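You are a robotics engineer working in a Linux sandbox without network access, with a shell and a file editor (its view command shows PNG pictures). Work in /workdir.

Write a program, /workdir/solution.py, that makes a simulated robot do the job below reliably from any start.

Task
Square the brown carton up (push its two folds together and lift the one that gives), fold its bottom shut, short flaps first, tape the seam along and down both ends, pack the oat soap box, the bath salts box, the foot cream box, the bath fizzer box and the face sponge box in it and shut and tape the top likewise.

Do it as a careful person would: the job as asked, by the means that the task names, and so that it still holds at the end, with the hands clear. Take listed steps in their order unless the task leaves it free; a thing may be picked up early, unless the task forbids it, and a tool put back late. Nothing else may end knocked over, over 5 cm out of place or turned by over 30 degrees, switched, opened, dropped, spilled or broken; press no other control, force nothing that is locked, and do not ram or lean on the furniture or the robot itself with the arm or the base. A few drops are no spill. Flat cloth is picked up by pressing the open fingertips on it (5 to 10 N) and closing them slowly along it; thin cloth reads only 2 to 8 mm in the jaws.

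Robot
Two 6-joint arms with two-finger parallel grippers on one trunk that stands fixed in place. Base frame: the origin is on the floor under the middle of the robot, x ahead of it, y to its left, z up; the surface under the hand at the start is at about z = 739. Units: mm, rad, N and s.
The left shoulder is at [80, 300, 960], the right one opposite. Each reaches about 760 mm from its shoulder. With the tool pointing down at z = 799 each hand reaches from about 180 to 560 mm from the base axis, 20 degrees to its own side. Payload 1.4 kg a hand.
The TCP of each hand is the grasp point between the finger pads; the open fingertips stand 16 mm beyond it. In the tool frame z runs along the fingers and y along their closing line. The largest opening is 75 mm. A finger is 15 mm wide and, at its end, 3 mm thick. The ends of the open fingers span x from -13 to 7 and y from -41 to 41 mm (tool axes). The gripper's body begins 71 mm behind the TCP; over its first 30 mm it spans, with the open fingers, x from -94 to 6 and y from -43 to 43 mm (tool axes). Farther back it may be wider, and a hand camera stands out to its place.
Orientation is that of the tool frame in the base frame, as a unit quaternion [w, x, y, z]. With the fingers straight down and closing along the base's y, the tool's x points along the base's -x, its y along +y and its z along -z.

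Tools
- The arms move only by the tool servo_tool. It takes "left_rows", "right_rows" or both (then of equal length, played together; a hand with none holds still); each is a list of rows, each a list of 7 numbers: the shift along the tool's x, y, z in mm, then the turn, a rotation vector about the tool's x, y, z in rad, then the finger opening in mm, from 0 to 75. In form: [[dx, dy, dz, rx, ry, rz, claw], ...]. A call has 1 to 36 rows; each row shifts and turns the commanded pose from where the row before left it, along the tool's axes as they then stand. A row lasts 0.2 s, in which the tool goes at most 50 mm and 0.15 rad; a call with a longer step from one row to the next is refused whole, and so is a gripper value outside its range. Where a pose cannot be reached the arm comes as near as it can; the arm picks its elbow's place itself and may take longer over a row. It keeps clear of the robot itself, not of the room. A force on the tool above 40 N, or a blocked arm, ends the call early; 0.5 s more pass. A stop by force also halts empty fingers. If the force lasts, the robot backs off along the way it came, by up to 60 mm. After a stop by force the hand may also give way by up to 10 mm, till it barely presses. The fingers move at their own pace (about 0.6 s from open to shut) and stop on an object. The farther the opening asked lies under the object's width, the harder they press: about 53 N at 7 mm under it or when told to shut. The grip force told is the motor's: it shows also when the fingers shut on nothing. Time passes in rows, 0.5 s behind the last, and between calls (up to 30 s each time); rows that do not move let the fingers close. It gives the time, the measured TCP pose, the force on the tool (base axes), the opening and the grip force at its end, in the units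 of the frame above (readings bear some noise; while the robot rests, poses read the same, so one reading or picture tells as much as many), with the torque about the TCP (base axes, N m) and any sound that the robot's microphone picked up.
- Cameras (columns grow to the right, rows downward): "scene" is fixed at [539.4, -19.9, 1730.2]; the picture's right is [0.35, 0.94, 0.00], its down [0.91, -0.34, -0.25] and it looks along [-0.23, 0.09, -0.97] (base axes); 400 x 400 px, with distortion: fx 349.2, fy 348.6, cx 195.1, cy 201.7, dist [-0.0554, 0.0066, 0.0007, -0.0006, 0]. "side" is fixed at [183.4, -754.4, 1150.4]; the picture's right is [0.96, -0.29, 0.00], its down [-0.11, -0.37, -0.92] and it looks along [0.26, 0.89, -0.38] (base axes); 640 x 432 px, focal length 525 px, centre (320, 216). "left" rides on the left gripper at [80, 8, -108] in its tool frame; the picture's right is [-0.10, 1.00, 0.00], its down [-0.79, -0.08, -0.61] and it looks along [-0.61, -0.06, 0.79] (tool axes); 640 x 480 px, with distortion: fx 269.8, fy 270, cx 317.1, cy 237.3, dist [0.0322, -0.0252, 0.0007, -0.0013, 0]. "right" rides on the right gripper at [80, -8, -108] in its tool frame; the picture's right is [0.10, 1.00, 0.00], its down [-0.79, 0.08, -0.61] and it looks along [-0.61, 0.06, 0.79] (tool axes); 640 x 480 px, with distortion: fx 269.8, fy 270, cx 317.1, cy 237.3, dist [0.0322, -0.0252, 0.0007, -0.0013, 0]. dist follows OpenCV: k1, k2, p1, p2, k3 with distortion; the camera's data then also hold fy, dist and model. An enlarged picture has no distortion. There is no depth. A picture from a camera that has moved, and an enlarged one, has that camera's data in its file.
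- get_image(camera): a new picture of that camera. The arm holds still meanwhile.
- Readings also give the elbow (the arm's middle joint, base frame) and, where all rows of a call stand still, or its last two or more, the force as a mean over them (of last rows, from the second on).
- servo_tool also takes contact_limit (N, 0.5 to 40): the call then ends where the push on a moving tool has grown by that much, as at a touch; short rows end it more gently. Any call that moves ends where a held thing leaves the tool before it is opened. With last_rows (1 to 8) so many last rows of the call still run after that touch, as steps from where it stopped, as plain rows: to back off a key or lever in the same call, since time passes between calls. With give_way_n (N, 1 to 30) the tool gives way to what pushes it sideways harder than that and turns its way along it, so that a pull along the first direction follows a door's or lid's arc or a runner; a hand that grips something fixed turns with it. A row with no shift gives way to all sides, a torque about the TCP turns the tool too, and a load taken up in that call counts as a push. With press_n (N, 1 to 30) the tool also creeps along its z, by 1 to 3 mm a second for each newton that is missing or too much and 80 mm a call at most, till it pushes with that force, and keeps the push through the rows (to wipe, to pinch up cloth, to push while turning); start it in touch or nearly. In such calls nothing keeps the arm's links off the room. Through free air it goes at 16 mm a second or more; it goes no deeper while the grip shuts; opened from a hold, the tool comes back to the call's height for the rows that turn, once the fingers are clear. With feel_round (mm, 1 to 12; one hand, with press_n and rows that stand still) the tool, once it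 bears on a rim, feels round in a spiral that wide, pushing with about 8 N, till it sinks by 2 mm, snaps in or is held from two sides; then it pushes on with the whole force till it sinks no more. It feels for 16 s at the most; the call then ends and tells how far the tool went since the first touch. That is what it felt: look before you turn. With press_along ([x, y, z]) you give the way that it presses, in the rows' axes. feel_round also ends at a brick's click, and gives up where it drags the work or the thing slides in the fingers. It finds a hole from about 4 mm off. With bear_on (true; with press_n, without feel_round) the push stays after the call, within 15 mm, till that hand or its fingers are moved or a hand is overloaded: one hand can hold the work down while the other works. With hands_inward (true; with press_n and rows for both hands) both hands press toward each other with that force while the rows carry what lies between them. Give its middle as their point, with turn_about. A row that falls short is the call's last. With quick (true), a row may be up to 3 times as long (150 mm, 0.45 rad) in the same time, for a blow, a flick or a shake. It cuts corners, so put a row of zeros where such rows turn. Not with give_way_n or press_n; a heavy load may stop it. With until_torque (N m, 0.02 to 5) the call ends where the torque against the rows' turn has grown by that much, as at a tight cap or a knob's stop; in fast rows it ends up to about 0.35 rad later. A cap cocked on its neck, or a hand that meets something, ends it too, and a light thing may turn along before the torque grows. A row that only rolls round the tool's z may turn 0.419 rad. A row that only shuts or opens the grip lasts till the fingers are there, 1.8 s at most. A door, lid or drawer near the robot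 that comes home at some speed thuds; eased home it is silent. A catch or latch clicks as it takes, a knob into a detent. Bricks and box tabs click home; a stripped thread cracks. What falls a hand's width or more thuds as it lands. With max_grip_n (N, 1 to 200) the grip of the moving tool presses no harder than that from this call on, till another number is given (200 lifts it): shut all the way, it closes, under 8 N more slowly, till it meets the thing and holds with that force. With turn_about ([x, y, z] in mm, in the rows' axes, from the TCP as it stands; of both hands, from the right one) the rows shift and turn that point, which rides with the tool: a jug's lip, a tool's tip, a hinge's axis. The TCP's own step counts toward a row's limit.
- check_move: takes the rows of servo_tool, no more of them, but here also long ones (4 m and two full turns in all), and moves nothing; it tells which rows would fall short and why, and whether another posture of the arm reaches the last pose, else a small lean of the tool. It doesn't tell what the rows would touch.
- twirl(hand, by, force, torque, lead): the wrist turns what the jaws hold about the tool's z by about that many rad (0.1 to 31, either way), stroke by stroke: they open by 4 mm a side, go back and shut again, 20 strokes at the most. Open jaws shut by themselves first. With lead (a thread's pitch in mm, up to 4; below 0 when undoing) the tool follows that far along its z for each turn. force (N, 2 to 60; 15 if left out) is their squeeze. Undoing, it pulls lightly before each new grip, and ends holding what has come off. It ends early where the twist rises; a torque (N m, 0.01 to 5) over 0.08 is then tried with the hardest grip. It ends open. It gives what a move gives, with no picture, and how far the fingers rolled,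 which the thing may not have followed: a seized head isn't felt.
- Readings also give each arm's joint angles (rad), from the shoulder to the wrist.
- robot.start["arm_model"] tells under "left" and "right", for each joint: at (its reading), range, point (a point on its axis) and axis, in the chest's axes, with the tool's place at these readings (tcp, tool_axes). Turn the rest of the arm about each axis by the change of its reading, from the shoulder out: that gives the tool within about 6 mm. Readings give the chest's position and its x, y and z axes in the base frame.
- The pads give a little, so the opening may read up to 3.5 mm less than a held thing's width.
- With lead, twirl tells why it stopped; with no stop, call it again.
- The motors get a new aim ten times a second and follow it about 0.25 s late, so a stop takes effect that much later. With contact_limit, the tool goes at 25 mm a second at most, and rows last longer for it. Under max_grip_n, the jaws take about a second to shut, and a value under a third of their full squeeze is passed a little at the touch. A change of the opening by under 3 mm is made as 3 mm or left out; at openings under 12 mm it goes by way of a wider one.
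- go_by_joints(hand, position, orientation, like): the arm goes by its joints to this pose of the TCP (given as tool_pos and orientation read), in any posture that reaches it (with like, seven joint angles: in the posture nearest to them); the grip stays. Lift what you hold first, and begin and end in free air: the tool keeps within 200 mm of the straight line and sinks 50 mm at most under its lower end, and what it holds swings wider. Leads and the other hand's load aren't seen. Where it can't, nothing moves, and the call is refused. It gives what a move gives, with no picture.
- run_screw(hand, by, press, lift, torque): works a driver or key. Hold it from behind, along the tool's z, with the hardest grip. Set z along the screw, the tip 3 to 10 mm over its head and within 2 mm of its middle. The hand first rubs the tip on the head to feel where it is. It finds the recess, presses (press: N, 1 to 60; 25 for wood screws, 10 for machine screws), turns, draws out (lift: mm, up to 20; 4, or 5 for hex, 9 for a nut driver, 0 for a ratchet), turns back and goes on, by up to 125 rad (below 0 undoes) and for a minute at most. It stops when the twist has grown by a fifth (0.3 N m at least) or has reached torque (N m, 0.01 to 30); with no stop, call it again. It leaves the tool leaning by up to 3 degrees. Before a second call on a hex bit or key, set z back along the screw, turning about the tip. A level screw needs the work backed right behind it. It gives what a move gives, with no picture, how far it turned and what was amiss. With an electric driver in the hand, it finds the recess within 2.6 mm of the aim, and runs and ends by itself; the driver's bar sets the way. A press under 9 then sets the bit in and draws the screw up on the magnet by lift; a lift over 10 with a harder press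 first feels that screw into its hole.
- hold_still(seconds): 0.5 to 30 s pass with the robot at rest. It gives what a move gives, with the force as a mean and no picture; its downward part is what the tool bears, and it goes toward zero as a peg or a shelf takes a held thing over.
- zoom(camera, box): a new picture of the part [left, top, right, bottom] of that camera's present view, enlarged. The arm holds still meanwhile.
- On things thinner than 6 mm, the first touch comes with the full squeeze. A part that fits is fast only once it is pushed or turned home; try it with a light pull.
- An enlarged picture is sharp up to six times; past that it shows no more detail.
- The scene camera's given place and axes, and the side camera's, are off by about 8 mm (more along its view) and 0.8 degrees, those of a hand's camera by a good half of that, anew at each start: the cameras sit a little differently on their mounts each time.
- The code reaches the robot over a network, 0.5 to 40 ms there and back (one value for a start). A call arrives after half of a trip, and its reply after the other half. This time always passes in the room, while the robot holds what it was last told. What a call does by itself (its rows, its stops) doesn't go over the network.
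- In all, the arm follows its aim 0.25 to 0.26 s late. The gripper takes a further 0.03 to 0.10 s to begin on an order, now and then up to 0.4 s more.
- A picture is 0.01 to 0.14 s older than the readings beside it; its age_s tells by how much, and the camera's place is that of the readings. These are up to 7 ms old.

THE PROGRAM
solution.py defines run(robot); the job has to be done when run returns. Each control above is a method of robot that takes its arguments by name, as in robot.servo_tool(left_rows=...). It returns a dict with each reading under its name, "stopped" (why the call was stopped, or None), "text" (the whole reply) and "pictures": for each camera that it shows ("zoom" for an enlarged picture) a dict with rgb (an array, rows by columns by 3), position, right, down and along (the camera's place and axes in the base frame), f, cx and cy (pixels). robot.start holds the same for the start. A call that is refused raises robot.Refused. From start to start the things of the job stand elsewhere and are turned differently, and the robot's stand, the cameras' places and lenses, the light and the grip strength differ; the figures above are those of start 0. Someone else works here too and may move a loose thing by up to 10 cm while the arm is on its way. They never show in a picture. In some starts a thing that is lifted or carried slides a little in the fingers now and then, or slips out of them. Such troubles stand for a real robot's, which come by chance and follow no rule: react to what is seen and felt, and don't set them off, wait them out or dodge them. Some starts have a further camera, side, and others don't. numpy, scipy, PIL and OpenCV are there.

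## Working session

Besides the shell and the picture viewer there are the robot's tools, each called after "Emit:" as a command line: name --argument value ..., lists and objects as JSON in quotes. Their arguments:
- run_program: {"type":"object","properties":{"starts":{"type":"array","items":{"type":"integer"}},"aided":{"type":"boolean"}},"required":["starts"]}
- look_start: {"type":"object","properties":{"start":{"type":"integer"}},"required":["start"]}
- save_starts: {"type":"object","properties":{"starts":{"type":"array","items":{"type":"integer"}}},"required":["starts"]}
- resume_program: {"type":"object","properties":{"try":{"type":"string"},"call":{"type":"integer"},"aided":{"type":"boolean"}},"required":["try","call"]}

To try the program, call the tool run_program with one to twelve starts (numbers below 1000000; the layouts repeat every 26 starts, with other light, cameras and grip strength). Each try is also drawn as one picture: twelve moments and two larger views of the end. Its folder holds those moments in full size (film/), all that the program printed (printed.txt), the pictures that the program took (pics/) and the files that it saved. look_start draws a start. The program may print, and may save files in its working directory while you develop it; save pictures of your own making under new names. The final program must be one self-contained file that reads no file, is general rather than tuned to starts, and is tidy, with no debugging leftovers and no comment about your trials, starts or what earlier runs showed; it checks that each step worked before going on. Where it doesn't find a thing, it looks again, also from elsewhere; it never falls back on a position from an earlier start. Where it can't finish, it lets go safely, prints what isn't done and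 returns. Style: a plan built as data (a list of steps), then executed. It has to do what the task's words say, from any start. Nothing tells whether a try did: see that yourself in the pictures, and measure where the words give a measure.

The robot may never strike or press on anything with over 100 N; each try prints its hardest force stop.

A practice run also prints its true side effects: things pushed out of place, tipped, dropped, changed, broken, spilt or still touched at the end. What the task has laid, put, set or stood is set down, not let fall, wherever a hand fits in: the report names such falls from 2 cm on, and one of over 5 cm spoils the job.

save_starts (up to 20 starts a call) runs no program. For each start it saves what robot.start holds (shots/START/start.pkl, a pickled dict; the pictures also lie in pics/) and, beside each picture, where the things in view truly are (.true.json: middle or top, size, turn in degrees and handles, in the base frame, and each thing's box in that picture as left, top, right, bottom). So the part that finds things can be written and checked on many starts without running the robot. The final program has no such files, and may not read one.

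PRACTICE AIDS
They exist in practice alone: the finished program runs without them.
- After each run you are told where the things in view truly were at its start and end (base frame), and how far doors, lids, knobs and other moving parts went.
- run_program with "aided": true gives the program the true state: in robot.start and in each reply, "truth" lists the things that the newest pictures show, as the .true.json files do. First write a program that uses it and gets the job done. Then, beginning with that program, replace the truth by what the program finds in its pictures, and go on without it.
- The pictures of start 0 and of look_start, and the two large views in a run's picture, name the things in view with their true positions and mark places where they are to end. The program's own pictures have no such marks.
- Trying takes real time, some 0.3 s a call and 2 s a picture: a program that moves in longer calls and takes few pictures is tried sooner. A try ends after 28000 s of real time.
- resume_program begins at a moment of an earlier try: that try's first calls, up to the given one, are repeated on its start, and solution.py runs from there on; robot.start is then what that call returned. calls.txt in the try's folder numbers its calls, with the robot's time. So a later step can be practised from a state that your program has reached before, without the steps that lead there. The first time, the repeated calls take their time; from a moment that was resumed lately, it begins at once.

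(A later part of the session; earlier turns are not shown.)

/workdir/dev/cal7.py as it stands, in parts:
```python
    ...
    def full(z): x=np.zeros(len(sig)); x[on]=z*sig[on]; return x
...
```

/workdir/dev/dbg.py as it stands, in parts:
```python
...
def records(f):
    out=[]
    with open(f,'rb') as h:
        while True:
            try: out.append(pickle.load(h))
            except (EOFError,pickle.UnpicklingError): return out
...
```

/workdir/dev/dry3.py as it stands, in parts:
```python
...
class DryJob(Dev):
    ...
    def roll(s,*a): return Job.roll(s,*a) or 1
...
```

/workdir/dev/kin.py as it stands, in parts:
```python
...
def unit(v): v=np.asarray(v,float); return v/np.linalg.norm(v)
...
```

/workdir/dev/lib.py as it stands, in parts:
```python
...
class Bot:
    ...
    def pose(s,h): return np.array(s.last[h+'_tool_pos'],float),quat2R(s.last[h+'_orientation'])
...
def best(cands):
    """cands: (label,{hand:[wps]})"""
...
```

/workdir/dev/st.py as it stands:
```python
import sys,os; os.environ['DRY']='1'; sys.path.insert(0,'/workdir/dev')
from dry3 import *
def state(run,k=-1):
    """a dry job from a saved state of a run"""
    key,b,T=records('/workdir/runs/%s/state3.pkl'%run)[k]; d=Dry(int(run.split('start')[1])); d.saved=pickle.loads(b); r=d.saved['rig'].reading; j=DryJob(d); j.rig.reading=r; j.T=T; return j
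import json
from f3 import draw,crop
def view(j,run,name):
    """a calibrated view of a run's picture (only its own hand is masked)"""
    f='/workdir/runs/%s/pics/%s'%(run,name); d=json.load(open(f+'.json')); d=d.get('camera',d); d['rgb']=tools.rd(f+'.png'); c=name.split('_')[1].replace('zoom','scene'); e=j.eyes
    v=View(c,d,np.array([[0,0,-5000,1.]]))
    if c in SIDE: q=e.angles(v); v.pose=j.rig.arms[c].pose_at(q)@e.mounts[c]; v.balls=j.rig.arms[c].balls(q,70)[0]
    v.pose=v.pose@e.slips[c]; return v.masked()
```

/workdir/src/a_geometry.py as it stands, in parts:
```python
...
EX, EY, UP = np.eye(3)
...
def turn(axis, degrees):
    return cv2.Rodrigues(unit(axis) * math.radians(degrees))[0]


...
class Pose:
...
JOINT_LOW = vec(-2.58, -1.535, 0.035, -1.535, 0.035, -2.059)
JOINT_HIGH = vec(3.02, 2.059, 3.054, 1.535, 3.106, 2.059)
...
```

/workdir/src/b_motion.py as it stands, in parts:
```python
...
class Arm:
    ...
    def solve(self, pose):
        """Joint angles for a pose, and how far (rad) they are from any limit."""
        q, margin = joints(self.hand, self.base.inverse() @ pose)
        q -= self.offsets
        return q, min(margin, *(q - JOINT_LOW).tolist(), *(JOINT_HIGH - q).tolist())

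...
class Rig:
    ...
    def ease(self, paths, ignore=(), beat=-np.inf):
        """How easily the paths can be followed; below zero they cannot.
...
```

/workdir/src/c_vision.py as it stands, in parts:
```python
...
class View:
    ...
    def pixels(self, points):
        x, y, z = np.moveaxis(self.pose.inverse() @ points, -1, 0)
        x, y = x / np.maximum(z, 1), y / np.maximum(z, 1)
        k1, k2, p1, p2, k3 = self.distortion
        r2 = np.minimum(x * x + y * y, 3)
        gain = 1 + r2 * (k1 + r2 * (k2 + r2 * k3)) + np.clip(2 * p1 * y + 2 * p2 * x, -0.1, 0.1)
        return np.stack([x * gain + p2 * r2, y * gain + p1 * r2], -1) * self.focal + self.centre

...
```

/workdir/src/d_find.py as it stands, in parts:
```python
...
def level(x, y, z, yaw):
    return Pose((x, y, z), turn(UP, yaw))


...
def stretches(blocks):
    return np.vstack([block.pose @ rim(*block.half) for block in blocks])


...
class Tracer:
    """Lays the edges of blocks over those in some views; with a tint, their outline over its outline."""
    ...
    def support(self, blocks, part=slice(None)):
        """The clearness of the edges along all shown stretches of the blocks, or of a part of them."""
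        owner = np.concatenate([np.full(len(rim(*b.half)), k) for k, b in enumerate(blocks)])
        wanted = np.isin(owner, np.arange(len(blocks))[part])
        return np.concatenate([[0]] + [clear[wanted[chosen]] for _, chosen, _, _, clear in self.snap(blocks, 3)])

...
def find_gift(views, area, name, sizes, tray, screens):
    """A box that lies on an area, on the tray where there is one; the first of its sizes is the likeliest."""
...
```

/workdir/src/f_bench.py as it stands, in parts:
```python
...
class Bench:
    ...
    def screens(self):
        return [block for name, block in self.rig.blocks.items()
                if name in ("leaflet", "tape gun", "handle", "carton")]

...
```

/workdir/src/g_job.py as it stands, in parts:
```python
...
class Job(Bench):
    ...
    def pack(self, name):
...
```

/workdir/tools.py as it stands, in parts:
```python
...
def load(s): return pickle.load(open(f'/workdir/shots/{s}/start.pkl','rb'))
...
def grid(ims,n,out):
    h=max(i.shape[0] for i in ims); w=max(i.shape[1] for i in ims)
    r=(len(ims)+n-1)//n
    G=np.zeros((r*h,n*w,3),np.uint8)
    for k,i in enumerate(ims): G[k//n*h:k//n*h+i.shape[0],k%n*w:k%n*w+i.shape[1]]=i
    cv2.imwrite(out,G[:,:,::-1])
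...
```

```bash
cd /workdir && for n in $(seq 111 136); do echo "$n L$((n%26)) $(sed -n '/^== 8 /,/^== 15 /p' /tmp/dry_$n.txt | grep -E '^  (station|packing|the gap|relay)' | sed -E 's/  station ([-0-9.]*) \(([^)]*)\).*/S\1(\2)/; s/  packing.*box ([-0-9.]*) \(([0-9]*).*/\1:\2/; s/  the gap in the carton ([-0-9.]*).*/g\1/; s/  relay ([-0-9.]*).*/r/' | tr '\n' ' ' | tail -c 120)"; done; cat dev/dry3.py | head -80
```

```text
111 L7 S0.25(441 14.8 66.2 0) 0.14:12 0.18:5 g0.17 0.06:12 r 0.24:12 r 0.12:12 
112 L8 S0.25(478 64.9 72.2 0) 0.27:12 0.18:5 g0.16 0.16:12 0.23:12 0.20:5 
113 L9 S0.05(386 -106 62.5 0) r 0.10:12 r 0.08:0 g0.07 r 0.07:12 r 0.10:12 r 0.08:0 
114 L10 S0.25(496 124 58.4 0) 0.32:12 0.17:5 g0.18 r 0.27:12 0.37:12 0.20:5 
115 L11 S0.25(425 -5.36 63.3 0) r 0.27:12 r 0.18:5 g0.17 r 0.13:12 r 0.22:12 r 0.19:5 
116 L12 S0.24(443 -3.95 70.3 0) 0.17:12 r 0.17:5 g0.18 0.24:12 0.13:12 0.17:5 
117 L13 S0.25(463 49.9 71.6 0) 0.28:12 0.18:5 g0.17 0.13:12 0.23:12 0.12:5 
118 L14 S0.11(419 -62.3 64.5 0) 0.12:12 0.11:0 g0.09 0.14:12 0.12:12 0.07:5 
119 L15 S0.21(402 -36.4 57.2 0) 0.25:12 0.15:5 g0.16 0.21:12 0.20:12 0.15:5 
120 L16 S0.25(454 35.9 72.8 0) 0.26:12 r 0.20:5 g0.17 0.10:12 0.18:12 r 0.12:12 
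121 L17 S0.25(458 123 102 0) 0.32:12 0.26:5 g0.31 0.30:12 0.37:12 0.14:12 
122 L18 S0.25(448 29.4 44.9 0) r 0.25:12 0.17:5 g0.18 0.25:12 0.32:12 0.18:5 
123 L19 S0.25(477 143 98.3 0) 0.32:12 r 0.01:5 g0.28 r 0.26:12 0.34:12 0.20:5 
124 L20 S0.06(391 -91.5 64.6 0) 0.09:5 0.08:5 g0.06 0.06:12 r 0.09:12 r 0.08:5 
125 L21 S0.23(382 12.3 120 0) 0.18:12 r 0.20:5 g0.25 0.25:12 0.25:12 0.18:12 
126 L22 S0.14(423 -64.3 67.9 0) 0.13:12 0.14:0 g0.11 0.11:12 r 0.13:12 r 0.14:0 
127 L23 S0.25(468 144 100 0) r 0.32:12 r 0.28:5 g0.32 0.32:12 0.40:12 0.27:5 
128 L24 S0.25(407 47.3 118 0) r 0.32:12 0.17:5 g0.28 r 0.28:12 r 0.14:12 0.15:12 
129 L25 S0.16(410 -12.8 64.8 23) S0.23(413 -9.89 67.4 0) r 0.29:12 r 0.22:5 g0.18 0.08:12 0.21:12 0.14:12 
130 L0 S0.21(423 -10 54 0) 0.31:12 0.12:5 g0.17 0.18:12 0.27:12 0.15:5 
131 L1 S0.25(442 15.6 64.9 0) r 0.28:12 r 0.18:5 g0.16 r 0.14:12 r 0.23:12 r 0.18:5 
132 L2 S0.15(411 -72.5 66.3 0) 0.16:12 0.15:0 g0.12 0.16:12 0.10:12 0.15:0 
133 L3 S0.07(406 -95.4 66 0) 0.16:12 0.11:0 g0.01 r 0.08:12 0.13:12 0.11:0 
134 L4 S0.23(386 17.9 108 0) r 0.32:12 r 0.17:5 g0.27 r 0.27:12 r 0.18:12 r 0.17:12 
135 L5 S0.25(467 67.1 74.7 0) r 0.30:12 r 0.12:5 g0.19 r 0.18:12 0.26:12 0.15:12 
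136 L6 S0.06(389 -109 62.8 0) 0.08:12 r 0.09:0 g0.04 r 0.10:12 r 0.11:12 r 0.09:0 
"""dry3.py STARTS(comma) step step ...: offline run from a calibrated survey"""
import sys,os; os.environ['DRY']='1'; sys.path[:0]=['/workdir/dev','/workdir','/workdir/src']
from devjob import *
import tools,traceback
import g_job
g_job.bare_spots=lambda *a:0; g_job.bare_spots.contrasts=0
class Refused(Exception): pass
class Dry:
    Refused=Refused
    def __init__(s,n): s.S=s.start=tools.load(n%26); s.t=0; s.saved=None; s.seen=set()
    def rep(s,**k):
        r=dict(s.S,text='clock:',pictures={},clock=s.t,stopped=None); r.update(k)
        for h,a in s.rig.arms.items():
            P=tool_pose(h,a.joints()); q=Rotation.from_matrix(P.R).as_quat(); F=a.aim.force
            r[h+'_tool_pos']=list(P.p); r[h+'_orientation']=[q[3],*q[:3]]; r[h+'_width']=max(a.aim.grip,22 if a.load.weight else 3); r[h+'_force']=list(-F)
        return r
    def servo_tool(s,max_grip_n=None,**k):
        s.t+=.2*max(len(v) for v in k.values())+.5
        for h,a in s.rig.arms.items():
            m=a.solve(a.aim.pose)[1]; B=[k for k,b in [*enumerate(ROBOT_BLOCKS),*s.rig.blocks.items()] if k not in('carton','table','tape gun','handle',*GIFTS) and block_gap(a.balls(a.joints()),b)[0]<3]
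            w=(h,*[f.lineno for f in traceback.extract_stack() if 'g_job' in f.filename])
            if h+'_rows' in k and (m<.01 or B) and w not in s.seen: print('  !',w,'margin %.2f'%m,B); s.seen.add(w)
        if max_grip_n:
            h=list(k)[0][:-5]; a=s.rig.arms[h].aim; B=[b for n,b in s.rig.blocks.items() if n in GIFTS and norm(b.pose.p-a.pose.p)<40]
            if not B and a.grip==0: return s.rep()|{h+'_width':22}
            if B and a.grip==0: return s.rep()|{h+'_width':2*B[0].half[np.abs(a.pose.R[:,1]@B[0].pose.R).argmax()]}
        return s.rep()
    def hold_still(s,seconds): s.t+=seconds; return s.rep()
    def get_image(s,camera): return s.rep(pictures={camera:s.S['pictures'][camera]})
    def zoom(s,camera,box): return s.rep(pictures={'zoom':s.S['pictures'][camera]})
class DryJob(Dev):
    rnd=None
    def noise(s,mm,deg): return vec(*s.rnd.normal(0,(mm,mm,deg))) if s.rnd else ZERO
    def carry(s,*a): Job.carry(s,*a); s.stir=3
    def set_down(s,hand,pose):
        name=s.rig.arms[hand].load.names[0]; Job.set_down(s,hand,pose); x,y,a=s.noise(5,1.5); s.mark(name,pose@level(x,y,0,a))
    def see_gun(s,views=None): s.mark('tape gun',s.gun)
    def see_gift(s,name,views=None): pass
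    def see_load(s,*a): return 0
    def roll(s,*a): return Job.roll(s,*a) or 1
    def see_packed(s,n,box,views=None): s.packed[n]=Block(Pose((0,50*SLOTS[n].side,-25)),GIFTS[n]/2); s.rig.blocks.pop(n,0)
    def see_carton(s,views=None): views or s.eyes.watch(s.carton.pose.p); k=getattr(s,'stir',1); s.stir=1; s.expect(s.carton.moved(s.noise(1.7*k,.5*k)))
def world(n):
    f='/workdir/cal/w%d.pkl'%n
    if not os.path.exists(f) and n>12:
        d=pickle.loads(records(sorted(glob.glob('/workdir/runs/*_start%d/state3.pkl'%n))[-1])[1][1]); B=d['rig'].blocks
        V=records(sorted(glob.glob('/workdir/runs/*_start%d/views.pkl'%n))[-1])[0]; B['table']=d['table']=tb=find_table(V[1],d['height']); B['wall']=Block(tb.pose@Pose((0,tb.half[1]+200,0)),vec(1500,200,1500))
        pickle.dump((B,dict(table=tb,height=d['height'],gun=d['gun'],gun_home=d['gun'],gifts={k:B[k].pose for k in GIFTS},flat=d['carton'].flat)),open(f,'wb'))
    if not os.path.exists(f):
        if n<13: V,T,e,z,m=pickle.load(open('/workdir/cal/%d.pkl'%n,'rb'))
        else:
            S=tools.load(n); T=tools.truth(n); z=T['brown carton']['foot_top_z'][0]; rg=Rig(Dry(n)); bl=np.vstack([a.balls(a.joints())[0] for a in rg.arms.values()]); V=[View(c,S['pictures'][c],bl).masked() for c in ('scene','scene','left','right')]
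        tb=find_table(V,z); P=lambda k:level(*T[k]['centre'],T[k]['yaw'])
        B={'table':tb,'leaflet':find_leaflet(V[1:4]+V[10:12]+V[18:],tb),'wall':Block(tb.pose@Pose((0,tb.half[1]+200,0)),vec(1500,200,1500))}
        for k in ('gift tray','tape tray'): B[k]=Block(P(k),vec(*T[k]['size'])/2)
        G=T['red tape gun']; gun=level(*G['handles'][0],G['yaw'])@Pose((233,-33,0))
        pickle.dump((B,dict(table=tb,height=z,gun=gun,gun_home=gun,gifts={k:P(k) for k in GIFTS},flat=P('brown carton')@Pose((75,0,z+7-T['brown carton']['centre'][2])))),open(f,'wb'))
    return pickle.load(open(f,'rb'))
def job(n):
    j=DryJob(Dry(n)); j.rig.blocks,d=world(n%26); j.__dict__.update(d); j.expect(lying(j.flat,0)); j.see_gun()
    for k in GIFTS: j.rig.blocks[k]=Block(j.gifts[k],GIFTS[k]/2)
    if n>25:
        r=j.rnd=np.random.default_rng(n); j.rig.random=np.random.default_rng(n); B=j.rig.blocks; dz=r.uniform(-9,9)+740-j.height
        for k in B: B[k]=Block(B[k].pose+dz*UP+r.normal(0,8 if k=='leaflet' else 2,3)*(1,1,0),B[k].half)
        j.table=B['table']; j.height+=dz; j.gun=j.gun_home=j.gun+dz*UP; j.see_gun(); j.expect(lying(j.flat+dz*UP,0))
        for a in j.rig.arms.values(): a.offsets=np.radians(r.uniform(-1,1,6)*(.5,.5,.5,3.5,3,3))
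    for a in j.rig.arms.values(): a.aim=Aim(a.pose_at(PARKED),75); a.command=a.aim.pose
    return j
if __name__=='__main__':
    for n in map(int,sys.argv[1].split(',')):
        print('#####',n); j=job(n)
        try: j.do(*(list(map(int,sys.argv[2:])) or [1]),tries=1)
        except Stop: pass
def why(rig,paths,ignore=('carton','table')):
    for h,P in paths.items():
        o=[]
        for a in P:
            q,m=rig.arms[h].solve(a.pose); b=rig.arms[h].balls(q,a.grip); lim=np.minimum(q-JOINT_LOW,JOINT_HIGH-q)
            C=[(m-.05,'j%d'%lim.argmin() if lim.min()<=m else 'reach')]+[(block_gap(b[:,6:],k)[0]/25,'near%d'%i) for i,k in enumerate(a.near)]+[(block_gap(b,k)[0]/60,str(n)[:6]) for n,k in [*enumerate(ROBOT_BLOCKS),*rig.blocks.items()] if n not in ignore]
            o.append('%.2f:%s'%min(C))
```

```bash
cd /workdir && cat dev/ed.py; sed -n '/^def spot/,/^def find_tray/p' src/d_find.py | head -90; grep -n "^def \|^class \|^    def " src/d_find.py src/c_vision.py | cut -d: -f3 | tr '\n' ';' | cut -c1-2500; grep -n "ROBOT_BLOCKS =" -A3 src/a_geometry.py
```

```text
def sub(f,*pairs):
    f='/workdir/'+(f if '/' in f else __import__('glob').glob('src/'+f+'_*.py',root_dir='/workdir')[0]); s=open(f).read()
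    for a,b in zip(pairs[::2],pairs[1::2]):
        if isinstance(a,tuple): i=s.index(a[0]); a=s[i:s.index(a[1],i)]
        assert a in s,a
        s=s.replace(a,b)
    open(f,'w').write(s)
def spot(views, tint, area, height, size, screens=()):
    """Where over an area most of a tint is seen at a height, and how much."""
    points = area.pose @ ground(-area.half, area.half, area.half[2] + height, 5)
    like = ndimage.uniform_filter(consensus(views, tint, points, screens)[0], int(size / 5))
    return points.reshape(-1, 3)[like.argmax()], like.max()


def find_gift(views, area, name, sizes, tray, screens):
    """A box that lies on an area, on the tray where there is one; the first of its sizes is the likeliest."""
    place, amount = spot(views, name, area, 4 + sizes[0][2] / 2, 30, screens)
    on_tray = not tray or (np.abs(tray.pose.inverse() @ place) < tray.half + 8)[:2].all()
    found, least = None, 0.38
    for size in sizes if amount > 0.3 else ():
        guess = Pose(place + (7 * on_tray - 4 + (size - sizes[0])[2] / 2) * UP)
        pose, support = Tracer(views, name, screens).locate(solid(size), guess, 60, range(0, 180, 10))
        find_gift.support = support  # DEV
        if support > least:
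            found, least = Block(pose, size / 2), support + 0.04
    return found


def find_gun(views, table, guess=None):
    """The tape gun, near a guess or anywhere on the table."""
    if guess:
        rough, reach, yaws, least = guess @ Pose(HUB), 36, range(-15, 16, 3), 0.55
    else:
        place, amount = spot(views, "tape gun", table, 35 + HUB[2], 55)
        rough, reach, yaws, least = Pose(place), 12, range(-180, 180, 3), 0.33 if amount > 0.4 else 1
    hub, support = Tracer(views, "tape gun").locate(lambda hub: gun_shape(hub @ Pose(-HUB)), rough, reach, yaws)
    find_gun.support = support  # DEV
    return hub @ Pose(-HUB) if support > least else None


def find_tray(views, size, guess):
def tones(view, dark=4);def likeness(view, tint);def consensus(views, tint, points, screens=());def level(x, y, z, yaw);def rim(*half);def stretches(blocks);def in_sight(view, points, blocks);class Tracer;    def __init__(self, views, tint=None, screens=());    def shown(self, blocks);    def response(field, ends, count);    def search(self, shape, pose, reach, yaws, step=6, keep=3);    def scan(self, blocks, reach);    def snap(self, blocks, reach);    def cut_edge(self, line, screens);    def support(self, blocks, part=slice(None));    def refine(self, shape, spread);    def locate(self, shape, guess, reach, yaws, step=6);def solid(size);def ring(pose, radius);def gun_shape(gun);def fit_reel(view, gun, spread);    def face(x);def find_table(views, z);    def bounds(yaw);    def misfit(block);def spot(views, tint, area, height, size, screens=());def find_gift(views, area, name, sizes, tray, screens);def find_gun(views, table, guess=None);def find_tray(views, size, guess);def find_leaflet(views, table);def flat_shape(flat);class Carton(namedtuple("Carton", "pose flaps below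 skew", defaults=((0,) * 4, 0, 0)));    def top(self);    def foot(self);    def flat(self);    def is_flat(self);    def is_upright(self);    def is_shut(self);    def at(self, pose);    def moved(self, move);    def course(self, last, steps);    def bent(self, k, angle);    def bounds(self);    def panels(self);def lying(flat, angle);def find_carton(tracer, guess, reach);    def merit(carton);    def flap_merit(k, angle);    def refined(carton, tilt=0);    def searched(rough, *span);def bare_spots(views, carton);class View;    def __init__(self, camera, picture, balls);    def masked(self);    def rays(self, pixels);    def pixels(self, points);    def sees(self, points);    def colours(self, points);def sample(image, pixels);def ground(low, high, z, step);def features(view, height);def matches(views, height);def adjust(errors, spread, scales, x=None);def nudge(numbers);class Eyes;    def __init__(self, rig);    def view(self, camera, picture);    def angles(self, view);    def look(self, camera, at=None, span=400);    def peer(self, hand, target, distance, slants=(0, 35), near=());    def watch(self, target, span=460, hands=SIDE);    def overlook(self, target);    def calibrate(self, views, height);
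124:ROBOT_BLOCKS = [Block(Pose((60, 0, 862)), vec(130, 425, 41)),
125-                Block(Pose((0, 0, 1300)), vec(45, 45, 420))]
126-
127-
```

```bash
cd /workdir && cat > /tmp/a.py <<'E'
import sys; sys.path.insert(0,'/workdir/dev')
from st import *
R=[r for r in records('/workdir/runs/108_start97/views.pkl') if r[0]=='foot cream box']
print([len(r[1]) for r in R])
pickle.dump(R,open('/tmp/cream.pkl','wb'))
ims=[]
for r in R[2:5]:
    for v in r[1]:
        im=v.rgb.copy() if hasattr(v,'rgb') else None
        im=np.ascontiguousarray(im).astype(np.uint8); u=v.pixels(vec(194,460,757)); cv2.circle(im,(int(u[0]),int(u[1])),40,(255,0,0),1)
        ims.append(cv2.resize(im,None,fx=.55,fy=.55,interpolation=cv2.INTER_AREA))
tools.grid(ims,4,'/workdir/v/a.png')
E
python3 /tmp/a.py; sed -n '/^def tones/,/^def level/p' src/d_find.py;  sed -n '/^class View/,/^def sample/p;/^class Eyes/,/    def peer/p' src/c_vision.py
```

```text
[9, 1, 1, 4, 3, 1, 4, 3, 1, 4, 3, 1, 4, 3, 1, 1]
def tones(view, dark=4):
    return np.log(cv2.GaussianBlur(view.rgb.astype(np.float32), None, 0.8) + dark)


@functools.lru_cache(maxsize=32)
def likeness(view, tint):
    """How clearly each pixel has a colour of the palette; the colour cast is judged by the wood."""
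    red, green, blue = cv2.split(tones(view, 25))
    colour, wood = red - green + 1j * (blue - green), 0.25 - 0.38j
    woody = colour[np.abs(colour / wood - 1) < 0.25] / wood
    if len(woody) > colour.size / 10:
        colour -= 1j * wood * np.median(woody.imag)
    gaps = {name: np.min([np.abs(colour - c) for c in colours], 0) for name, colours in PALETTE.items()}
    own = gaps.pop(tint)
    return np.float32(np.clip(0.5 + 12 * (np.min(list(gaps.values()), 0) - own), 0, 1))


def consensus(views, tint, points, screens=()):
    """The mean likeness of the points to a tint, and the number of views that show them."""
    seen = np.array([in_sight(view, points, screens) for view in views])
    like = np.array([sample(likeness(view, tint), view.pixels(points)) for view in views])
    return (like * seen).sum(0) / np.maximum(seen.sum(0), 1), seen.sum(0)


def level(x, y, z, yaw):
class View:
    """A picture, the camera's pose, and the balls of the arms that may hide things in it."""

    def __init__(self, camera, picture, balls):
        self.camera = camera
        self.rgb = np.asarray(picture["rgb"], np.uint8)
        self.given = self.pose = Pose(picture["position"], axes(picture["along"], picture["right"]))
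        self.focal = vec(picture["f"], picture.get("fy", picture["f"]))
        self.centre = vec(picture["cx"], picture["cy"])
        self.distortion = vec(*picture.get("dist", np.zeros(5)))
        self.size = vec(*self.rgb.shape[1::-1])
        self.balls, self.free = balls, None

    def masked(self):
        """Work out how far the sight is free in each cell of 8 by 8 pixels."""
        grid = np.mgrid[4:self.size[0]:8, 4:self.size[1]:8].T
        centres, radii = self.pose.inverse() @ self.balls[:, :3], self.balls[:, 3] + 7
        along = self.rays(grid.reshape(-1, 2)) @ centres.T
        hit = (norm(centres) ** 2 - along ** 2 < radii ** 2) & (along > radii)
        self.free = np.where(hit, along, 1e5).min(1).reshape(grid.shape[:2])
        return self

    def rays(self, pixels):
        """Unit rays in the camera's axes."""
        flat = ((pixels - self.centre) / self.focal)[:, None]
        flat = cv2.undistortPoints(flat, np.eye(3), self.distortion)[:, 0]
        return unit(np.column_stack([flat, np.ones(len(flat))]))

    def pixels(self, points):
        x, y, z = np.moveaxis(self.pose.inverse() @ points, -1, 0)
        x, y = x / np.maximum(z, 1), y / np.maximum(z, 1)
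        k1, k2, p1, p2, k3 = self.distortion
        r2 = np.minimum(x * x + y * y, 3)
        gain = 1 + r2 * (k1 + r2 * (k2 + r2 * k3)) + np.clip(2 * p1 * y + 2 * p2 * x, -0.1, 0.1)
        return np.stack([x * gain + p2 * r2, y * gain + p1 * r2], -1) * self.focal + self.centre

    def sees(self, points):
        pixels = self.pixels(points)
        cell = (np.clip(pixels, 0, self.size - 5) // 8).astype(int)
        inside = ((pixels > 2) & (pixels < self.size - 3)).all(-1)
        return inside & (norm(points - self.pose.p) < self.free[cell[..., 1], cell[..., 0]])

    def colours(self, points):
        return sample(self.rgb, self.pixels(points))


def sample(image, pixels):
class Eyes:
    """The cameras. For each it keeps the given mount and how the true one differs from that."""

    HOME = vec(0, 0.3, 1.58, 1.26, 1.57, 0)

    def __init__(self, rig):
        self.rig = rig
        first = {c: self.view(c, rig.robot.start["pictures"][c]) for c in ("scene", *SIDE)}
        self.scene = first["scene"]
        self.mounts = {h: rig.read_pose(h).inverse() @ first[h].given for h in SIDE}
        self.slips = {c: Pose() for c in first}

    def view(self, camera, picture):
        rig = self.rig
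        balls = [arm.balls(rig.angles(h), round(rig.width(h)))[0] for h, arm in rig.arms.items()]
        return View(camera, picture, np.vstack(balls))

    def angles(self, view):
        return joints(view.camera, view.given @ self.mounts[view.camera].inverse())[0]

    def look(self, camera, at=None, span=400):
        """A new view; with a point to look at, an enlarged one about so many mm wide."""
        if at is None:
            picture = self.rig.robot.get_image(camera=camera)["pictures"][camera]
        else:
            half = int(min(span / 2 * self.scene.focal[0] / norm(at - self.scene.pose.p),
                           *self.scene.size / 2))
            u, v = np.clip(self.scene.pixels(at), half, self.scene.size - half).astype(int).tolist()
            box = [u - half, v - half, u + half, v + half]
            picture = self.rig.robot.zoom(camera=camera, box=box)["pictures"]["zoom"]
        view = self.view(camera, picture)
        if camera in SIDE:
            view.pose = self.rig.arms[camera].pose_at(self.angles(view)) @ self.mounts[camera]
        view.pose = view.pose @ self.slips[camera]
        return view.masked()

    def peer(self, hand, target, distance, slants=(0, 35), near=()):
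```

View /workdir/v/a.png

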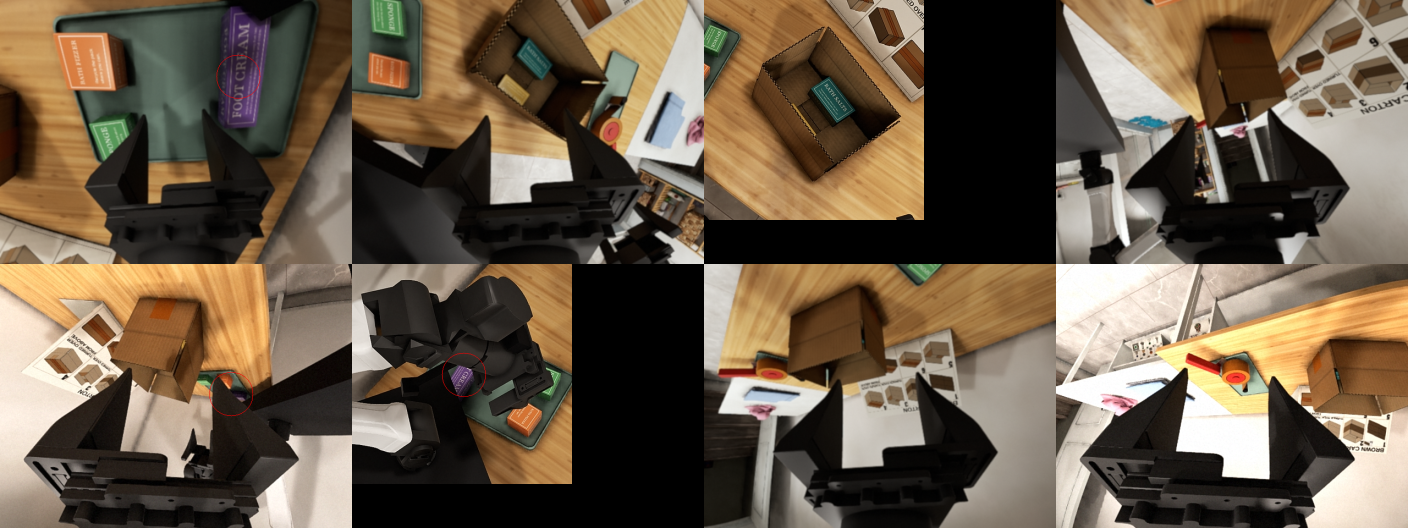

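```bash
cd /workdir && sed -n '/^def in_sight/,/^def solid/p' src/d_find.py; sed -n '/^class Carton/,/^def bare_spots/p' src/d_find.py
```

```text
def in_sight(view, points, blocks):
    free = view.sees(points)
    for block in blocks:
        eye, way = block.pose.inverse() @ view.pose.p, (points - view.pose.p) @ block.pose.R + 1e-9
        half = np.maximum(block.half - 1, 0.01) * np.sign(way)
        enter, leave = ((-half - eye) / way).max(-1), ((half - eye) / way).min(-1)
        free &= (enter > leave) | (leave < 0) | ((1 - enter) * norm(way) < 3)
    return free


class Tracer:
    """Lays the edges of blocks over those in some views; with a tint, their outline over its outline."""

    def __init__(self, views, tint=None, screens=()):
        self.views, self.tint, self.screens, self.fields = views, tint, list(screens), []
        for view in views:
            if tint:
                image = cv2.morphologyEx(likeness(view, tint), cv2.MORPH_CLOSE, np.ones((5, 5)))
                if tint != "wood":
                    image[ndimage.binary_erosion(ndimage.binary_fill_holes(image > 0.5))] = 1
                image = cv2.GaussianBlur(image, None, 1)[..., None] / 3
            else:
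                image = tones(view) / 1.7
            down, right = np.gradient(image, axis=(0, 1))
            doubled = np.square(right + 1j * down).sum(-1)
            slope = np.sqrt(np.abs(doubled)).astype(np.float32) + 1e-6
            field = doubled / slope / np.hypot(cv2.dilate(slope, np.ones((5, 5))), 0.025)
            self.fields.append(np.dstack([field.real, field.imag]).astype(np.float32))

    def shown(self, blocks):
        """Each view, its edge field, its pixels to a mm, and the stretches that it shows."""
        ends = stretches(blocks)
        for view, field in zip(self.views, self.fields):
            chosen = in_sight(view, ends.mean(1), blocks + self.screens) & view.sees(ends).all(1)
            chosen &= norm(np.diff(view.pixels(ends), axis=1))[:, 0] > 3
            if self.tint:
                beyond = ends.mean(1) + unit(ends.mean(1) - view.pose.p)
                chosen &= (np.abs(blocks[0].pose.inverse() @ beyond) > blocks[0].half).any(1)
            if chosen.any():
                yield view, field, view.focal[0] / norm(ends.mean((0, 1)) - view.pose.p), chosen

    @staticmethod
    def response(field, ends, count):
        """How much of an edge runs between each two pixels."""
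        a, b = ends[..., 0, :], ends[..., 1, :]
        x, y = np.moveaxis(unit(b - a + 1e-6), -1, 0)
        mean = sum(sample(field, a + (b - a) * (k + 0.5) / count) for k in range(count)) / count
        return mean[..., 0] * (y * y - x * x) - mean[..., 1] * 2 * x * y

    def search(self, shape, pose, reach, yaws, step=6, keep=3):
        """The best few poses within reach of a guess, for shape(pose)."""
        shifts = ground((-reach, -reach), (reach + 1, reach + 1), 0, step)
        scores, blurred = np.zeros((len(yaws), *shifts.shape[:2])), {}
        for score, yaw in zip(scores, yaws):
            blocks = shape(Pose(pose.p, turn(UP, yaw) @ pose.R))
            for view, field, scale, chosen in self.shown(blocks):
                if view not in blurred:
                    blur = 0.5 * step * scale
                    blurred[view] = math.hypot(blur, 1.3) * (cv2.GaussianBlur(field, None, blur)
                                                             - cv2.GaussianBlur(field, None, 4 * blur))
                ends = stretches(blocks)[chosen] + shifts[:, :, None, None]
                score += (self.response(blurred[view], view.pixels(ends), 2)
                          * view.sees(ends.mean(-2))).sum(-1)
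        peaks = np.argwhere(scores == ndimage.maximum_filter(scores, 5))
        peaks = sorted(peaks, key=lambda k: -scores[tuple(k)])[:keep]
        return [Pose(pose.p + shifts[i, j], turn(UP, yaws[k]) @ pose.R) for k, i, j in peaks]

    def scan(self, blocks, reach):
        """For each view the shown stretches, their normals, and their pixels and responses up to so many mm aside."""
        ends = stretches(blocks)
        for view, field, scale, chosen in self.shown(blocks):
            pixels = view.pixels(ends[chosen])
            normal = unit(pixels[:, 1] - pixels[:, 0])[:, ::-1] * (1, -1)
            offsets = np.linspace(-reach, reach, 2 * int(2 * reach * scale) + 3) * scale
            moved = pixels + (offsets[:, None, None] * normal)[:, :, None]
            yield view, chosen, normal / scale, moved.mean(2), self.response(field, moved, 6)

    def snap(self, blocks, reach):
        """For the stretches in each view, the nearest clear edge within so many mm."""
        for view, chosen, normal, pixels, response in self.scan(blocks, reach):
            weight = 1 - 0.4 * np.linspace([-1], [1], len(response)) ** 2
            best = (response * weight).argmax(0), np.arange(len(normal))
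            yield view, chosen, pixels[best], normal, np.maximum(response[best], 0)

    def cut_edge(self, line, screens):
        """How much speaks for a cut edge of the board along a line: a straight edge, and the flutes in it."""
        self.screens, before, total = screens, self.screens, 0
        along = np.arange(-8 * FLUTE, 8 * FLUTE, FLUTE / 6)
        for view, chosen, _, _, response in self.scan([line], 3):
            aside = np.outer(range(-4, 5), unit(np.cross(line.pose.R[:, 1], line.pose.p - view.pose.p)))
            green = np.log(view.colours(line.pose @ np.outer(along, EY) + aside[:, None])[..., 1] + 10.0)
            flutes = np.abs((green * np.exp(2j * np.pi * along / FLUTE)).mean(1)).max()
            total += (response - 0.25).sum(1).max() + 50 * chosen.mean() * max(0, flutes - 0.02)
        self.screens = before
        return total

    def support(self, blocks, part=slice(None)):
        """The clearness of the edges along all shown stretches of the blocks, or of a part of them."""
        owner = np.concatenate([np.full(len(rim(*b.half)), k) for k, b in enumerate(blocks)])
        wanted = np.isin(owner, np.arange(len(blocks))[part])
        return np.concatenate([[0]] + [clear[wanted[chosen]] for _, chosen, _, _, clear in self.snap(blocks, 3)])

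    def refine(self, shape, spread):
        """The numbers with which the edges of shape(numbers) fit best."""
        x = np.zeros(len(spread))
        for reach in (20, 12, 6, 4, 3) if self.tint else (8, 6, 4, 3):
            found = list(self.snap(shape(x), reach))

            def errors(x):
                middles = stretches(shape(x)).mean(1)
                return np.concatenate([[0]] + [((view.pixels(middles[chosen]) - at) * normal).sum(1)[clear > 0.25]
                                               for view, chosen, at, normal, clear in found])

            x = adjust(errors, vec(*spread), (reach, 0.7 * reach), x)
        return x

    def locate(self, shape, guess, reach, yaws, step=6):
        """The level pose near a guess that fits shape(pose) best, and its support."""
        found = []
        for rough in self.search(shape, guess, reach, yaws, step):
            def placed(x):
                return Pose(rough.p + (x[0], x[1], 0), turn(UP, x[2]) @ rough.R)
            found.append(placed(self.refine(lambda x: shape(placed(x)), (8, 8, 6))))
        best = max(found, key=lambda pose: self.support(shape(pose)).sum())
        return best, self.support(shape(best)).mean()


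def solid(size):
class Carton(namedtuple("Carton", "pose flaps below skew", defaults=((0,) * 4, 0, 0))):
    """The carton. Its x runs along the long walls, its z to the end that is worked on.

    The flaps there go round from +x (short, long, short, long), in degrees inward;
    below is the angle of those at the other end, and skew how far it is from square.
    """

    @property
    def top(self):
        return self.pose @ Pose(51 * UP)

    @property
    def foot(self):
        """How far it reaches from its middle to the end that is not worked on."""
        return 53 if self.below else 126

    @property
    def flat(self):
        """The pose that the lying carton would have if it were pressed flat."""
        return self.pose @ lying(Pose(), 90 - self.skew).pose.inverse()

    @property
    def is_flat(self):
        return self.skew == 90

    @property
    def is_upright(self):
        return self.pose.R[2, 2] > 0.9

    @property
    def is_shut(self):
        return min(self.flaps[1::2]) > 80

    def at(self, pose):
        """The carton at a pose; once it has stood, it takes the end to the robot's left for its +x."""
        if pose.R[1, 0] > 0 or not (self.below or self.is_upright):
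            return self._replace(pose=pose)
        return self._replace(pose=pose @ level(0, 0, 0, 180), flaps=self.flaps[2:] + self.flaps[:2])

    def moved(self, move):
        """The carton shifted along x and y, and turned."""
        return self._replace(pose=Pose(self.pose.p + (*move[:2], 0), turn(UP, move[2]) @ self.pose.R))

    def course(self, last, steps):
        return [self._replace(pose=self.pose.toward(last, t)) for t in np.linspace(0, 1, steps + 1)]

    def bent(self, k, angle):
        return self._replace(flaps=(*self.flaps[:k], angle, *self.flaps[k + 1:]))

    def bounds(self):
        low, high = self.foot, 54 + 72 * cos(min(90, *np.abs(self.flaps)))
        half = vec(114 + 72 * sin(self.skew) ** 2, 4 + 75 * cos(self.skew), (high + low) / 2)
        return Block(self.pose @ Pose(UP * (high - low) / 2), half)

    def panels(self):
        """Four walls, four flaps at the end that is worked on, four at the other."""
        short = turn(UP, -self.skew)
        sides = [Pose(112 * EX, short), level(*short @ EY * 77, 90)]
        sides = [self.pose @ level(0, 0, 0, yaw) @ side for yaw in (0, 180) for side in sides]
        halves = [vec(0, 77, 47), vec(0, 112, 51)] * 2
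        panels = list(map(Block, sides, halves))
        for s, angles in ((1, self.flaps), (-1, [self.below] * 4)):
            for side, half, angle in zip(sides, halves, angles):
                hinge = side @ Pose(s * half[2] * UP, turn(EY, -s * angle))
                panels.append(Block(hinge @ Pose(s * 37.5 * UP), vec(0, half[1] - 3, 37.5)))
        return panels


def lying(flat, angle):
    """The flat carton, opened till its short walls stand at an angle."""
    return Carton(flat @ Pose((75 * cos(angle) - 75, 0, 72 * sin(angle)), axes(-EY, -EX)), skew=90 - angle)


def find_carton(tracer, guess, reach):
    """The carton that fits best near a guess, and how clearly its edges show.

    A wide search allows for more skew, and for a foot that rests on something.
    """
    def merit(carton):
        return (tracer.support(carton.panels()) - 0.3).sum()

    def flap_merit(k, angle):
        panels = carton.bent(k, angle).panels()
        pose, half = panels[4 + k]
        return tracer.cut_edge(Block(pose @ Pose(half * UP), half * EY), panels) - abs(angle - guess.flaps[k]) / 40

    def refined(carton, tilt=0):
        def changed(x):
            pose = Pose(carton.pose.p + x[:3], Rotation.from_rotvec(np.radians(x[3:6])).as_matrix() @ carton.pose.R)
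            return Carton(pose, tuple(carton.flaps + x[7:]), carton.below, carton.skew + x[6])
        return changed(tracer.refine(lambda x: changed(x).panels(), [8, 8, 2 * tilt, tilt, tilt, 5, 3] + 4 * [0 if carton.is_shut else 3]))

    wide = reach > NEAR
    yaws = range(-(reach // 12) * 4, reach // 3 + 1, 4)
    if guess.is_flat:
        pose, support = tracer.locate(flat_shape, guess.flat, reach, yaws, 8)
        return lying(pose, 0), min(support + 0.03, tracer.support(flat_shape(pose), [1, 2]).mean() + 0.08)

    def searched(rough, *span):
        poses = tracer.search(lambda pose: rough._replace(pose=pose).panels(), rough.pose, *span)
        return [rough._replace(pose=pose) for pose in poses]

    carton = max(map(refined, searched(guess, reach, yaws, 8)), key=merit)
    if guess.is_upright and not guess.below and guess.flaps[1] < 30:
        skewed = [searched(carton._replace(skew=skew), 32, (-2, 2), 4, 1)[0] for skew in range(-21, 29, 7)]
        carton = max(carton, refined(max(skewed, key=merit)), key=merit)
    if guess.is_upright and not guess.is_shut:
        for k in (1, 3, 0, 2)[:4 if max(guess.flaps[1::2]) < 30 else 2]:
            angles = carton.flaps[k], *range(-21, 64 if k % 2 else 94, 3)
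            carton = carton.bent(k, max(angles, key=functools.partial(flap_merit, k)))
        carton = refined(carton)
    return carton, tracer.support((refined(carton, 3) if wide else carton).panels()).mean()


def bare_spots(views, carton):
```

```bash
cd /workdir && cat > /tmp/a.py <<'E'
import sys; sys.path.insert(0,'/workdir/dev')
from st import *
j=state('108_start97',12); rig=j.rig; e=j.eyes
def can(hand,target,distance,slants):
    mount=e.mounts[hand]
    def over(R):
        sight = R @ mount.R @ unit((0, -0.35, 1))
        place = target - sight * distance - R @ mount.p
        if cos(slants[1]) <= -sight[2] <= cos(slants[0]) and place[0] > 190:
            return {hand: [Aim(Pose(place, R), 75)]}
    return rig.best(over, zip(TURNS), least=0.05)[0]
for t in ((194,460),(120,500),(170,580),(260,330),(700,140),(780,230),(720,400)):
    print(t,[round(can('left',vec(*t,757),d,s),2) for d,s in ((330,(0,25)),(330,(0,65)),(230,(0,65)))])
R=pickle.load(open('/tmp/cream.pkl','rb'))
for r in R[1:3]+R[4:5]:
    for k in range(3):
        size=np.roll(GIFTS['foot cream box'],k); b=find_gift(r[1],j.table,'foot cream box',[size],rig.blocks['gift tray'],j.screens())
        if b: s=Tracer(r[1],'foot cream box',j.screens()).support([b]); print(len(r[1]),size,b.pose.p,len(s),s.mean().round(2),len(stretches([b])))
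name='foot cream box'; rig.blocks[name]=Block(level(191,458,758,40),GIFTS[name]/2)
j.left=1
try: j.pack(name)
except Failed as f: print(f)
E
python3 /tmp/a.py
```

```text
(194, 460) [0.22, 0.22, 0.59]
(120, 500) [0.05, 0.11, 0.3]
(170, 580) [0.3, 0.34, 0.7]
(260, 330) [0.24, 0.24, 0.59]
(700, 140) [0.24, 0.39, 0.3]
(780, 230) [0.05, 0.48, 0.05]
(720, 400) [0.05, 0.84, np.float64(0.39)]
1 [115.  36.  32.] [257.6 415.9 758.4] 19 0.72 36
1 [ 32. 115.  36.] [258.4 415.  760.4] 19 0.45 36
1 [115.  36.  32.] [202.1 467.  758.4] 15 0.51 36
1 [ 32. 115.  36.] [201.1 465.4 760.4] 15 0.51 36
3 [115.  36.  32.] [222.1 438.1 758.4] 5 0.5 36
3 [ 32. 115.  36.] [221.9 431.8 760.4] 7 0.49 36
3 [ 36.  32. 115.] [182.8 431.1 799.9] 7 0.56 36
  relay 0.25 (0.1 222,461/-6 [-0.5  0.  -0.9]) cpu4
  grip  ([ 0. -0.  0.] 36 0) cpu4
  packing the foot cream box 0.28 (12 0 180 0 20) cpu4
  grip  ([-0. -0.  0.] 36 0) cpu4
  low  [0. 0. 0.] cpu4
```

```bash
cd /workdir && cat > dev/plan.py <<'E'
from st import *
def top(j,extra=(),f='/workdir/v/a.png',k=0.55):
    im=np.full((int(1150*k),int(1700*k),3),255,np.uint8); P=lambda p:(int((850-p[1])*k),int((1100-p[0])*k))
    for x in range(0,1100,100): cv2.line(im,P((x,850)),P((x,-850)),(230,230,230)); cv2.putText(im,str(x),P((x,850)),0,.35,(0,0,0))
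    for y in range(-800,801,100): cv2.line(im,P((1100,y)),P((-50,y)),(230,230,230)); cv2.putText(im,str(y),P((1075,y)),0,.35,(0,0,0))
    def box(b,c):
        C=b.pose@(np.array(list(itertools.product((-1,1),repeat=3)))*b.half); H=cv2.convexHull(np.array([P(p) for p in C])); cv2.polylines(im,[H],True,c,1)
    for b in [*j.rig.blocks.values(),*ROBOT_BLOCKS]: box(b,(0,0,0))
    for e,c in extra:
        if isinstance(e,Block): box(e,c)
        else: cv2.line(im,P(e[0]),P(e[1]),c); cv2.circle(im,P(e[0]),2,c)
    cv2.imwrite(f,im[:,:,::-1])
E
cat > /tmp/a.py <<'E'
import sys; sys.path.insert(0,'/workdir/dev')
from plan import *
j=state('108_start95',6); rig=j.rig; print(np.degrees(rig.arms['right'].offsets),j.height, HEEL,HUB,HANDLE)
E=[]
for x in range(350,900,50):
  for y in range(-400,200,50):
    best=max((rig.ease({'right':[Aim(level(x,y,j.gun.p[2],a)@Pose(-HUB*(1,1,0))@TAPING_GRASP+z*UP,60) for z in (70,0)]},(*rig.blocks,'other arm')),a) for a in range(0,180,5))
    if best[0]>-.15: E.append(((vec(x,y),vec(x-20*cos(best[1]),y-20*sin(best[1]))),(0,160,0) if best[0]>0.05 else (255,0,0)))
top(j,E)
E
python3 /tmp/a.py
```

```text
[ 0.1  0.3  0.3  2.8 -0.3  0.8] 747.9408471441809 [-148.   45.    0.] [-105.   60.   26.] [-230.   33.    0.]
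```

View /workdir/v/a.png

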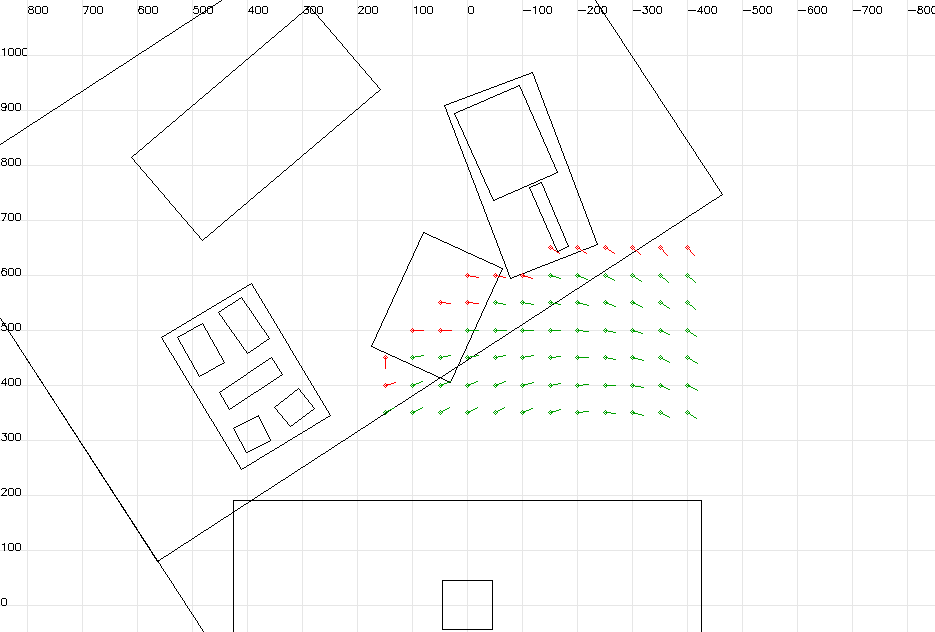

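```bash
cd /workdir && cat > /tmp/a.py <<'E'
import sys; sys.path.insert(0,'/workdir/dev')
from plan import *
j=state('108_start95',6); rig=j.rig; arm=rig.arms['right']
for z in (783,815,853):
  for lean in (0,8,16):
    o=[]
    for r in range(520,681,20):
        q,m=arm.solve(Pose((60+r,-300,z),turn(EY,-lean)@turn(UP,90)@DOWN)); lim=np.minimum(q-JOINT_LOW,JOINT_HIGH-q); o.append('%.2f%s'%(m,'j%d'%lim.argmin() if lim.min()<=m else 'r '))
    print(z,lean,*o)
E
python3 /tmp/a.py; sed -n '/^def joints/,/^def joint_torque/p' src/a_geometry.py; grep -n "JOINT_LOW =\|JOINT_HIGH =\|^JOINT" src/a_geometry.py;  for n in $(seq 111 136); do echo -n "L$((n%26)) $(sed -n '/^== 6 /,/^== 7 /p;/^== 17 /,$p' /tmp/dry_$n.txt | grep -E '^  relay' | cut -d' ' -f4,5 | tr '\n' ' '); "; done
```

```text
783 0 0.11r  -0.02r  -0.15r  -0.28r  -0.41r  -0.54r  -0.68r  -0.81r  -0.94r 
783 8 0.34r  0.21r  0.07r  -0.06r  -0.19r  -0.32r  -0.45r  -0.59r  -0.72r 
783 16 0.56r  0.43r  0.30r  0.16r  0.03r  -0.10r  -0.23r  -0.37r  -0.50r 
815 0 0.08r  -0.05r  -0.18r  -0.31r  -0.44r  -0.57r  -0.71r  -0.84r  -0.97r 
815 8 0.30r  0.17r  0.04r  -0.09r  -0.22r  -0.35r  -0.48r  -0.61r  -0.75r 
815 16 0.52r  0.39r  0.26r  0.13r  0.00r  -0.13r  -0.26r  -0.39r  -0.52r 
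853 0 0.02r  -0.11r  -0.24r  -0.36r  -0.49r  -0.62r  -0.75r  -0.88r  -1.01r 
853 8 0.24r  0.11r  -0.02r  -0.15r  -0.27r  -0.40r  -0.53r  -0.66r  -0.79r 
853 16 0.46r  0.33r  0.21r  0.08r  -0.05r  -0.18r  -0.31r  -0.44r  -0.57r 
def joints(hand, pose):
    """Joint angles for a tool pose, and a margin to the stretched and the folded arm."""
    s = -SIDE[hand]
    vx, vy, vz = (pose.p - pose.R @ WRIST_TO_TCP - SHOULDER * (1, -s, 1)).tolist()
    swing, radius = math.atan2(vy, vx), math.hypot(vx, vy)
    ahead, across, up = (turn(UP, -math.degrees(swing)) @ pose.R).tolist()
    a3 = math.atan2(up[2], ahead[2])
    a3 -= 2 * math.pi * (a3 > 2)
    out = [u * math.cos(a3) - a * math.sin(a3) for a, u in zip(ahead, up)]
    far, high = radius - 20 - WRIST_LINK * math.cos(a3), vz - WRIST_LINK * math.sin(a3)
    span = math.hypot(far, high)
    bend = math.acos((min(max(span, 20), 514) ** 2 - UPPER_ARM ** 2 - FOREARM ** 2) / (2 * UPPER_ARM * FOREARM))
    a1 = math.atan2(high, far) + math.atan2(FOREARM * math.sin(bend),
                                            UPPER_ARM + FOREARM * math.cos(bend))
    q = vec(s * swing, math.pi / 2 - a1, bend + ELBOW_BEND, a1 - bend - a3 - ELBOW_BEND,
            math.atan2(math.hypot(ahead[2], up[2]), s * across[2]), math.atan2(s * out[1], -out[0]))
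    return q, min(512 - span, radius - 90) / 150


def joint_torque(hand, q, point, force):
121:JOINT_LOW = vec(-2.58, -1.535, 0.035, -1.535, 0.035, -2.059)
122:JOINT_HIGH = vec(3.02, 2.059, 3.054, 1.535, 3.106, 2.059)
123:JOINT_STIFFNESS = vec(80, 80, 80, 10, 10, 10) * 1000
L7 0.25 (0.1 0.25 (0.1 ; L8 0.25 (0.1 0.25 (0.1 ; L9 0.25 (0.1 0.25 (0.1 ; L10 0.13 (0.1 0.25 (0.1 ; L11 0.25 (0.1 0.25 (0.1 ; L12 0.22 (0.1 0.25 (0.1 ; L13 0.25 (0.1 0.25 (0.1 ; L14 0.22 (0.1 0.25 (0.1 ; L15 0.21 (0.1 0.25 (0.1 ; L16 0.25 (0.1 0.25 (0.1 ; L17 -0.08 (0.1 0.07 (0.1 0.23 (0.1 ; L18 0.20 (0.1 0.25 (0.1 ; L19 0.04 (0.1 0.25 (0.1 ; L20 0.25 (0.1 0.25 (0.1 ; L21 0.21 (0.1 0.25 (0.1 ; L22 0.22 (0.1 0.25 (0.1 ; L23 -0.03 (0.1 0.25 (0.1 ; L24 0.25 (0.1 0.25 (0.1 ; L25 0.25 (0.1 0.25 (0.1 ; L0 0.25 (0.1 0.25 (0.1 ; L1 0.25 (0.1 0.25 (0.1 ; L2 0.23 (0.1 0.25 (0.1 ; L3 0.25 (0.1 0.25 (0.1 ; L4 0.25 (0.1 0.25 (0.1 ; L5 0.25 (0.1 0.25 (0.1 ; L6 0.25 (0.1 0.25 (0.1 ; 
```

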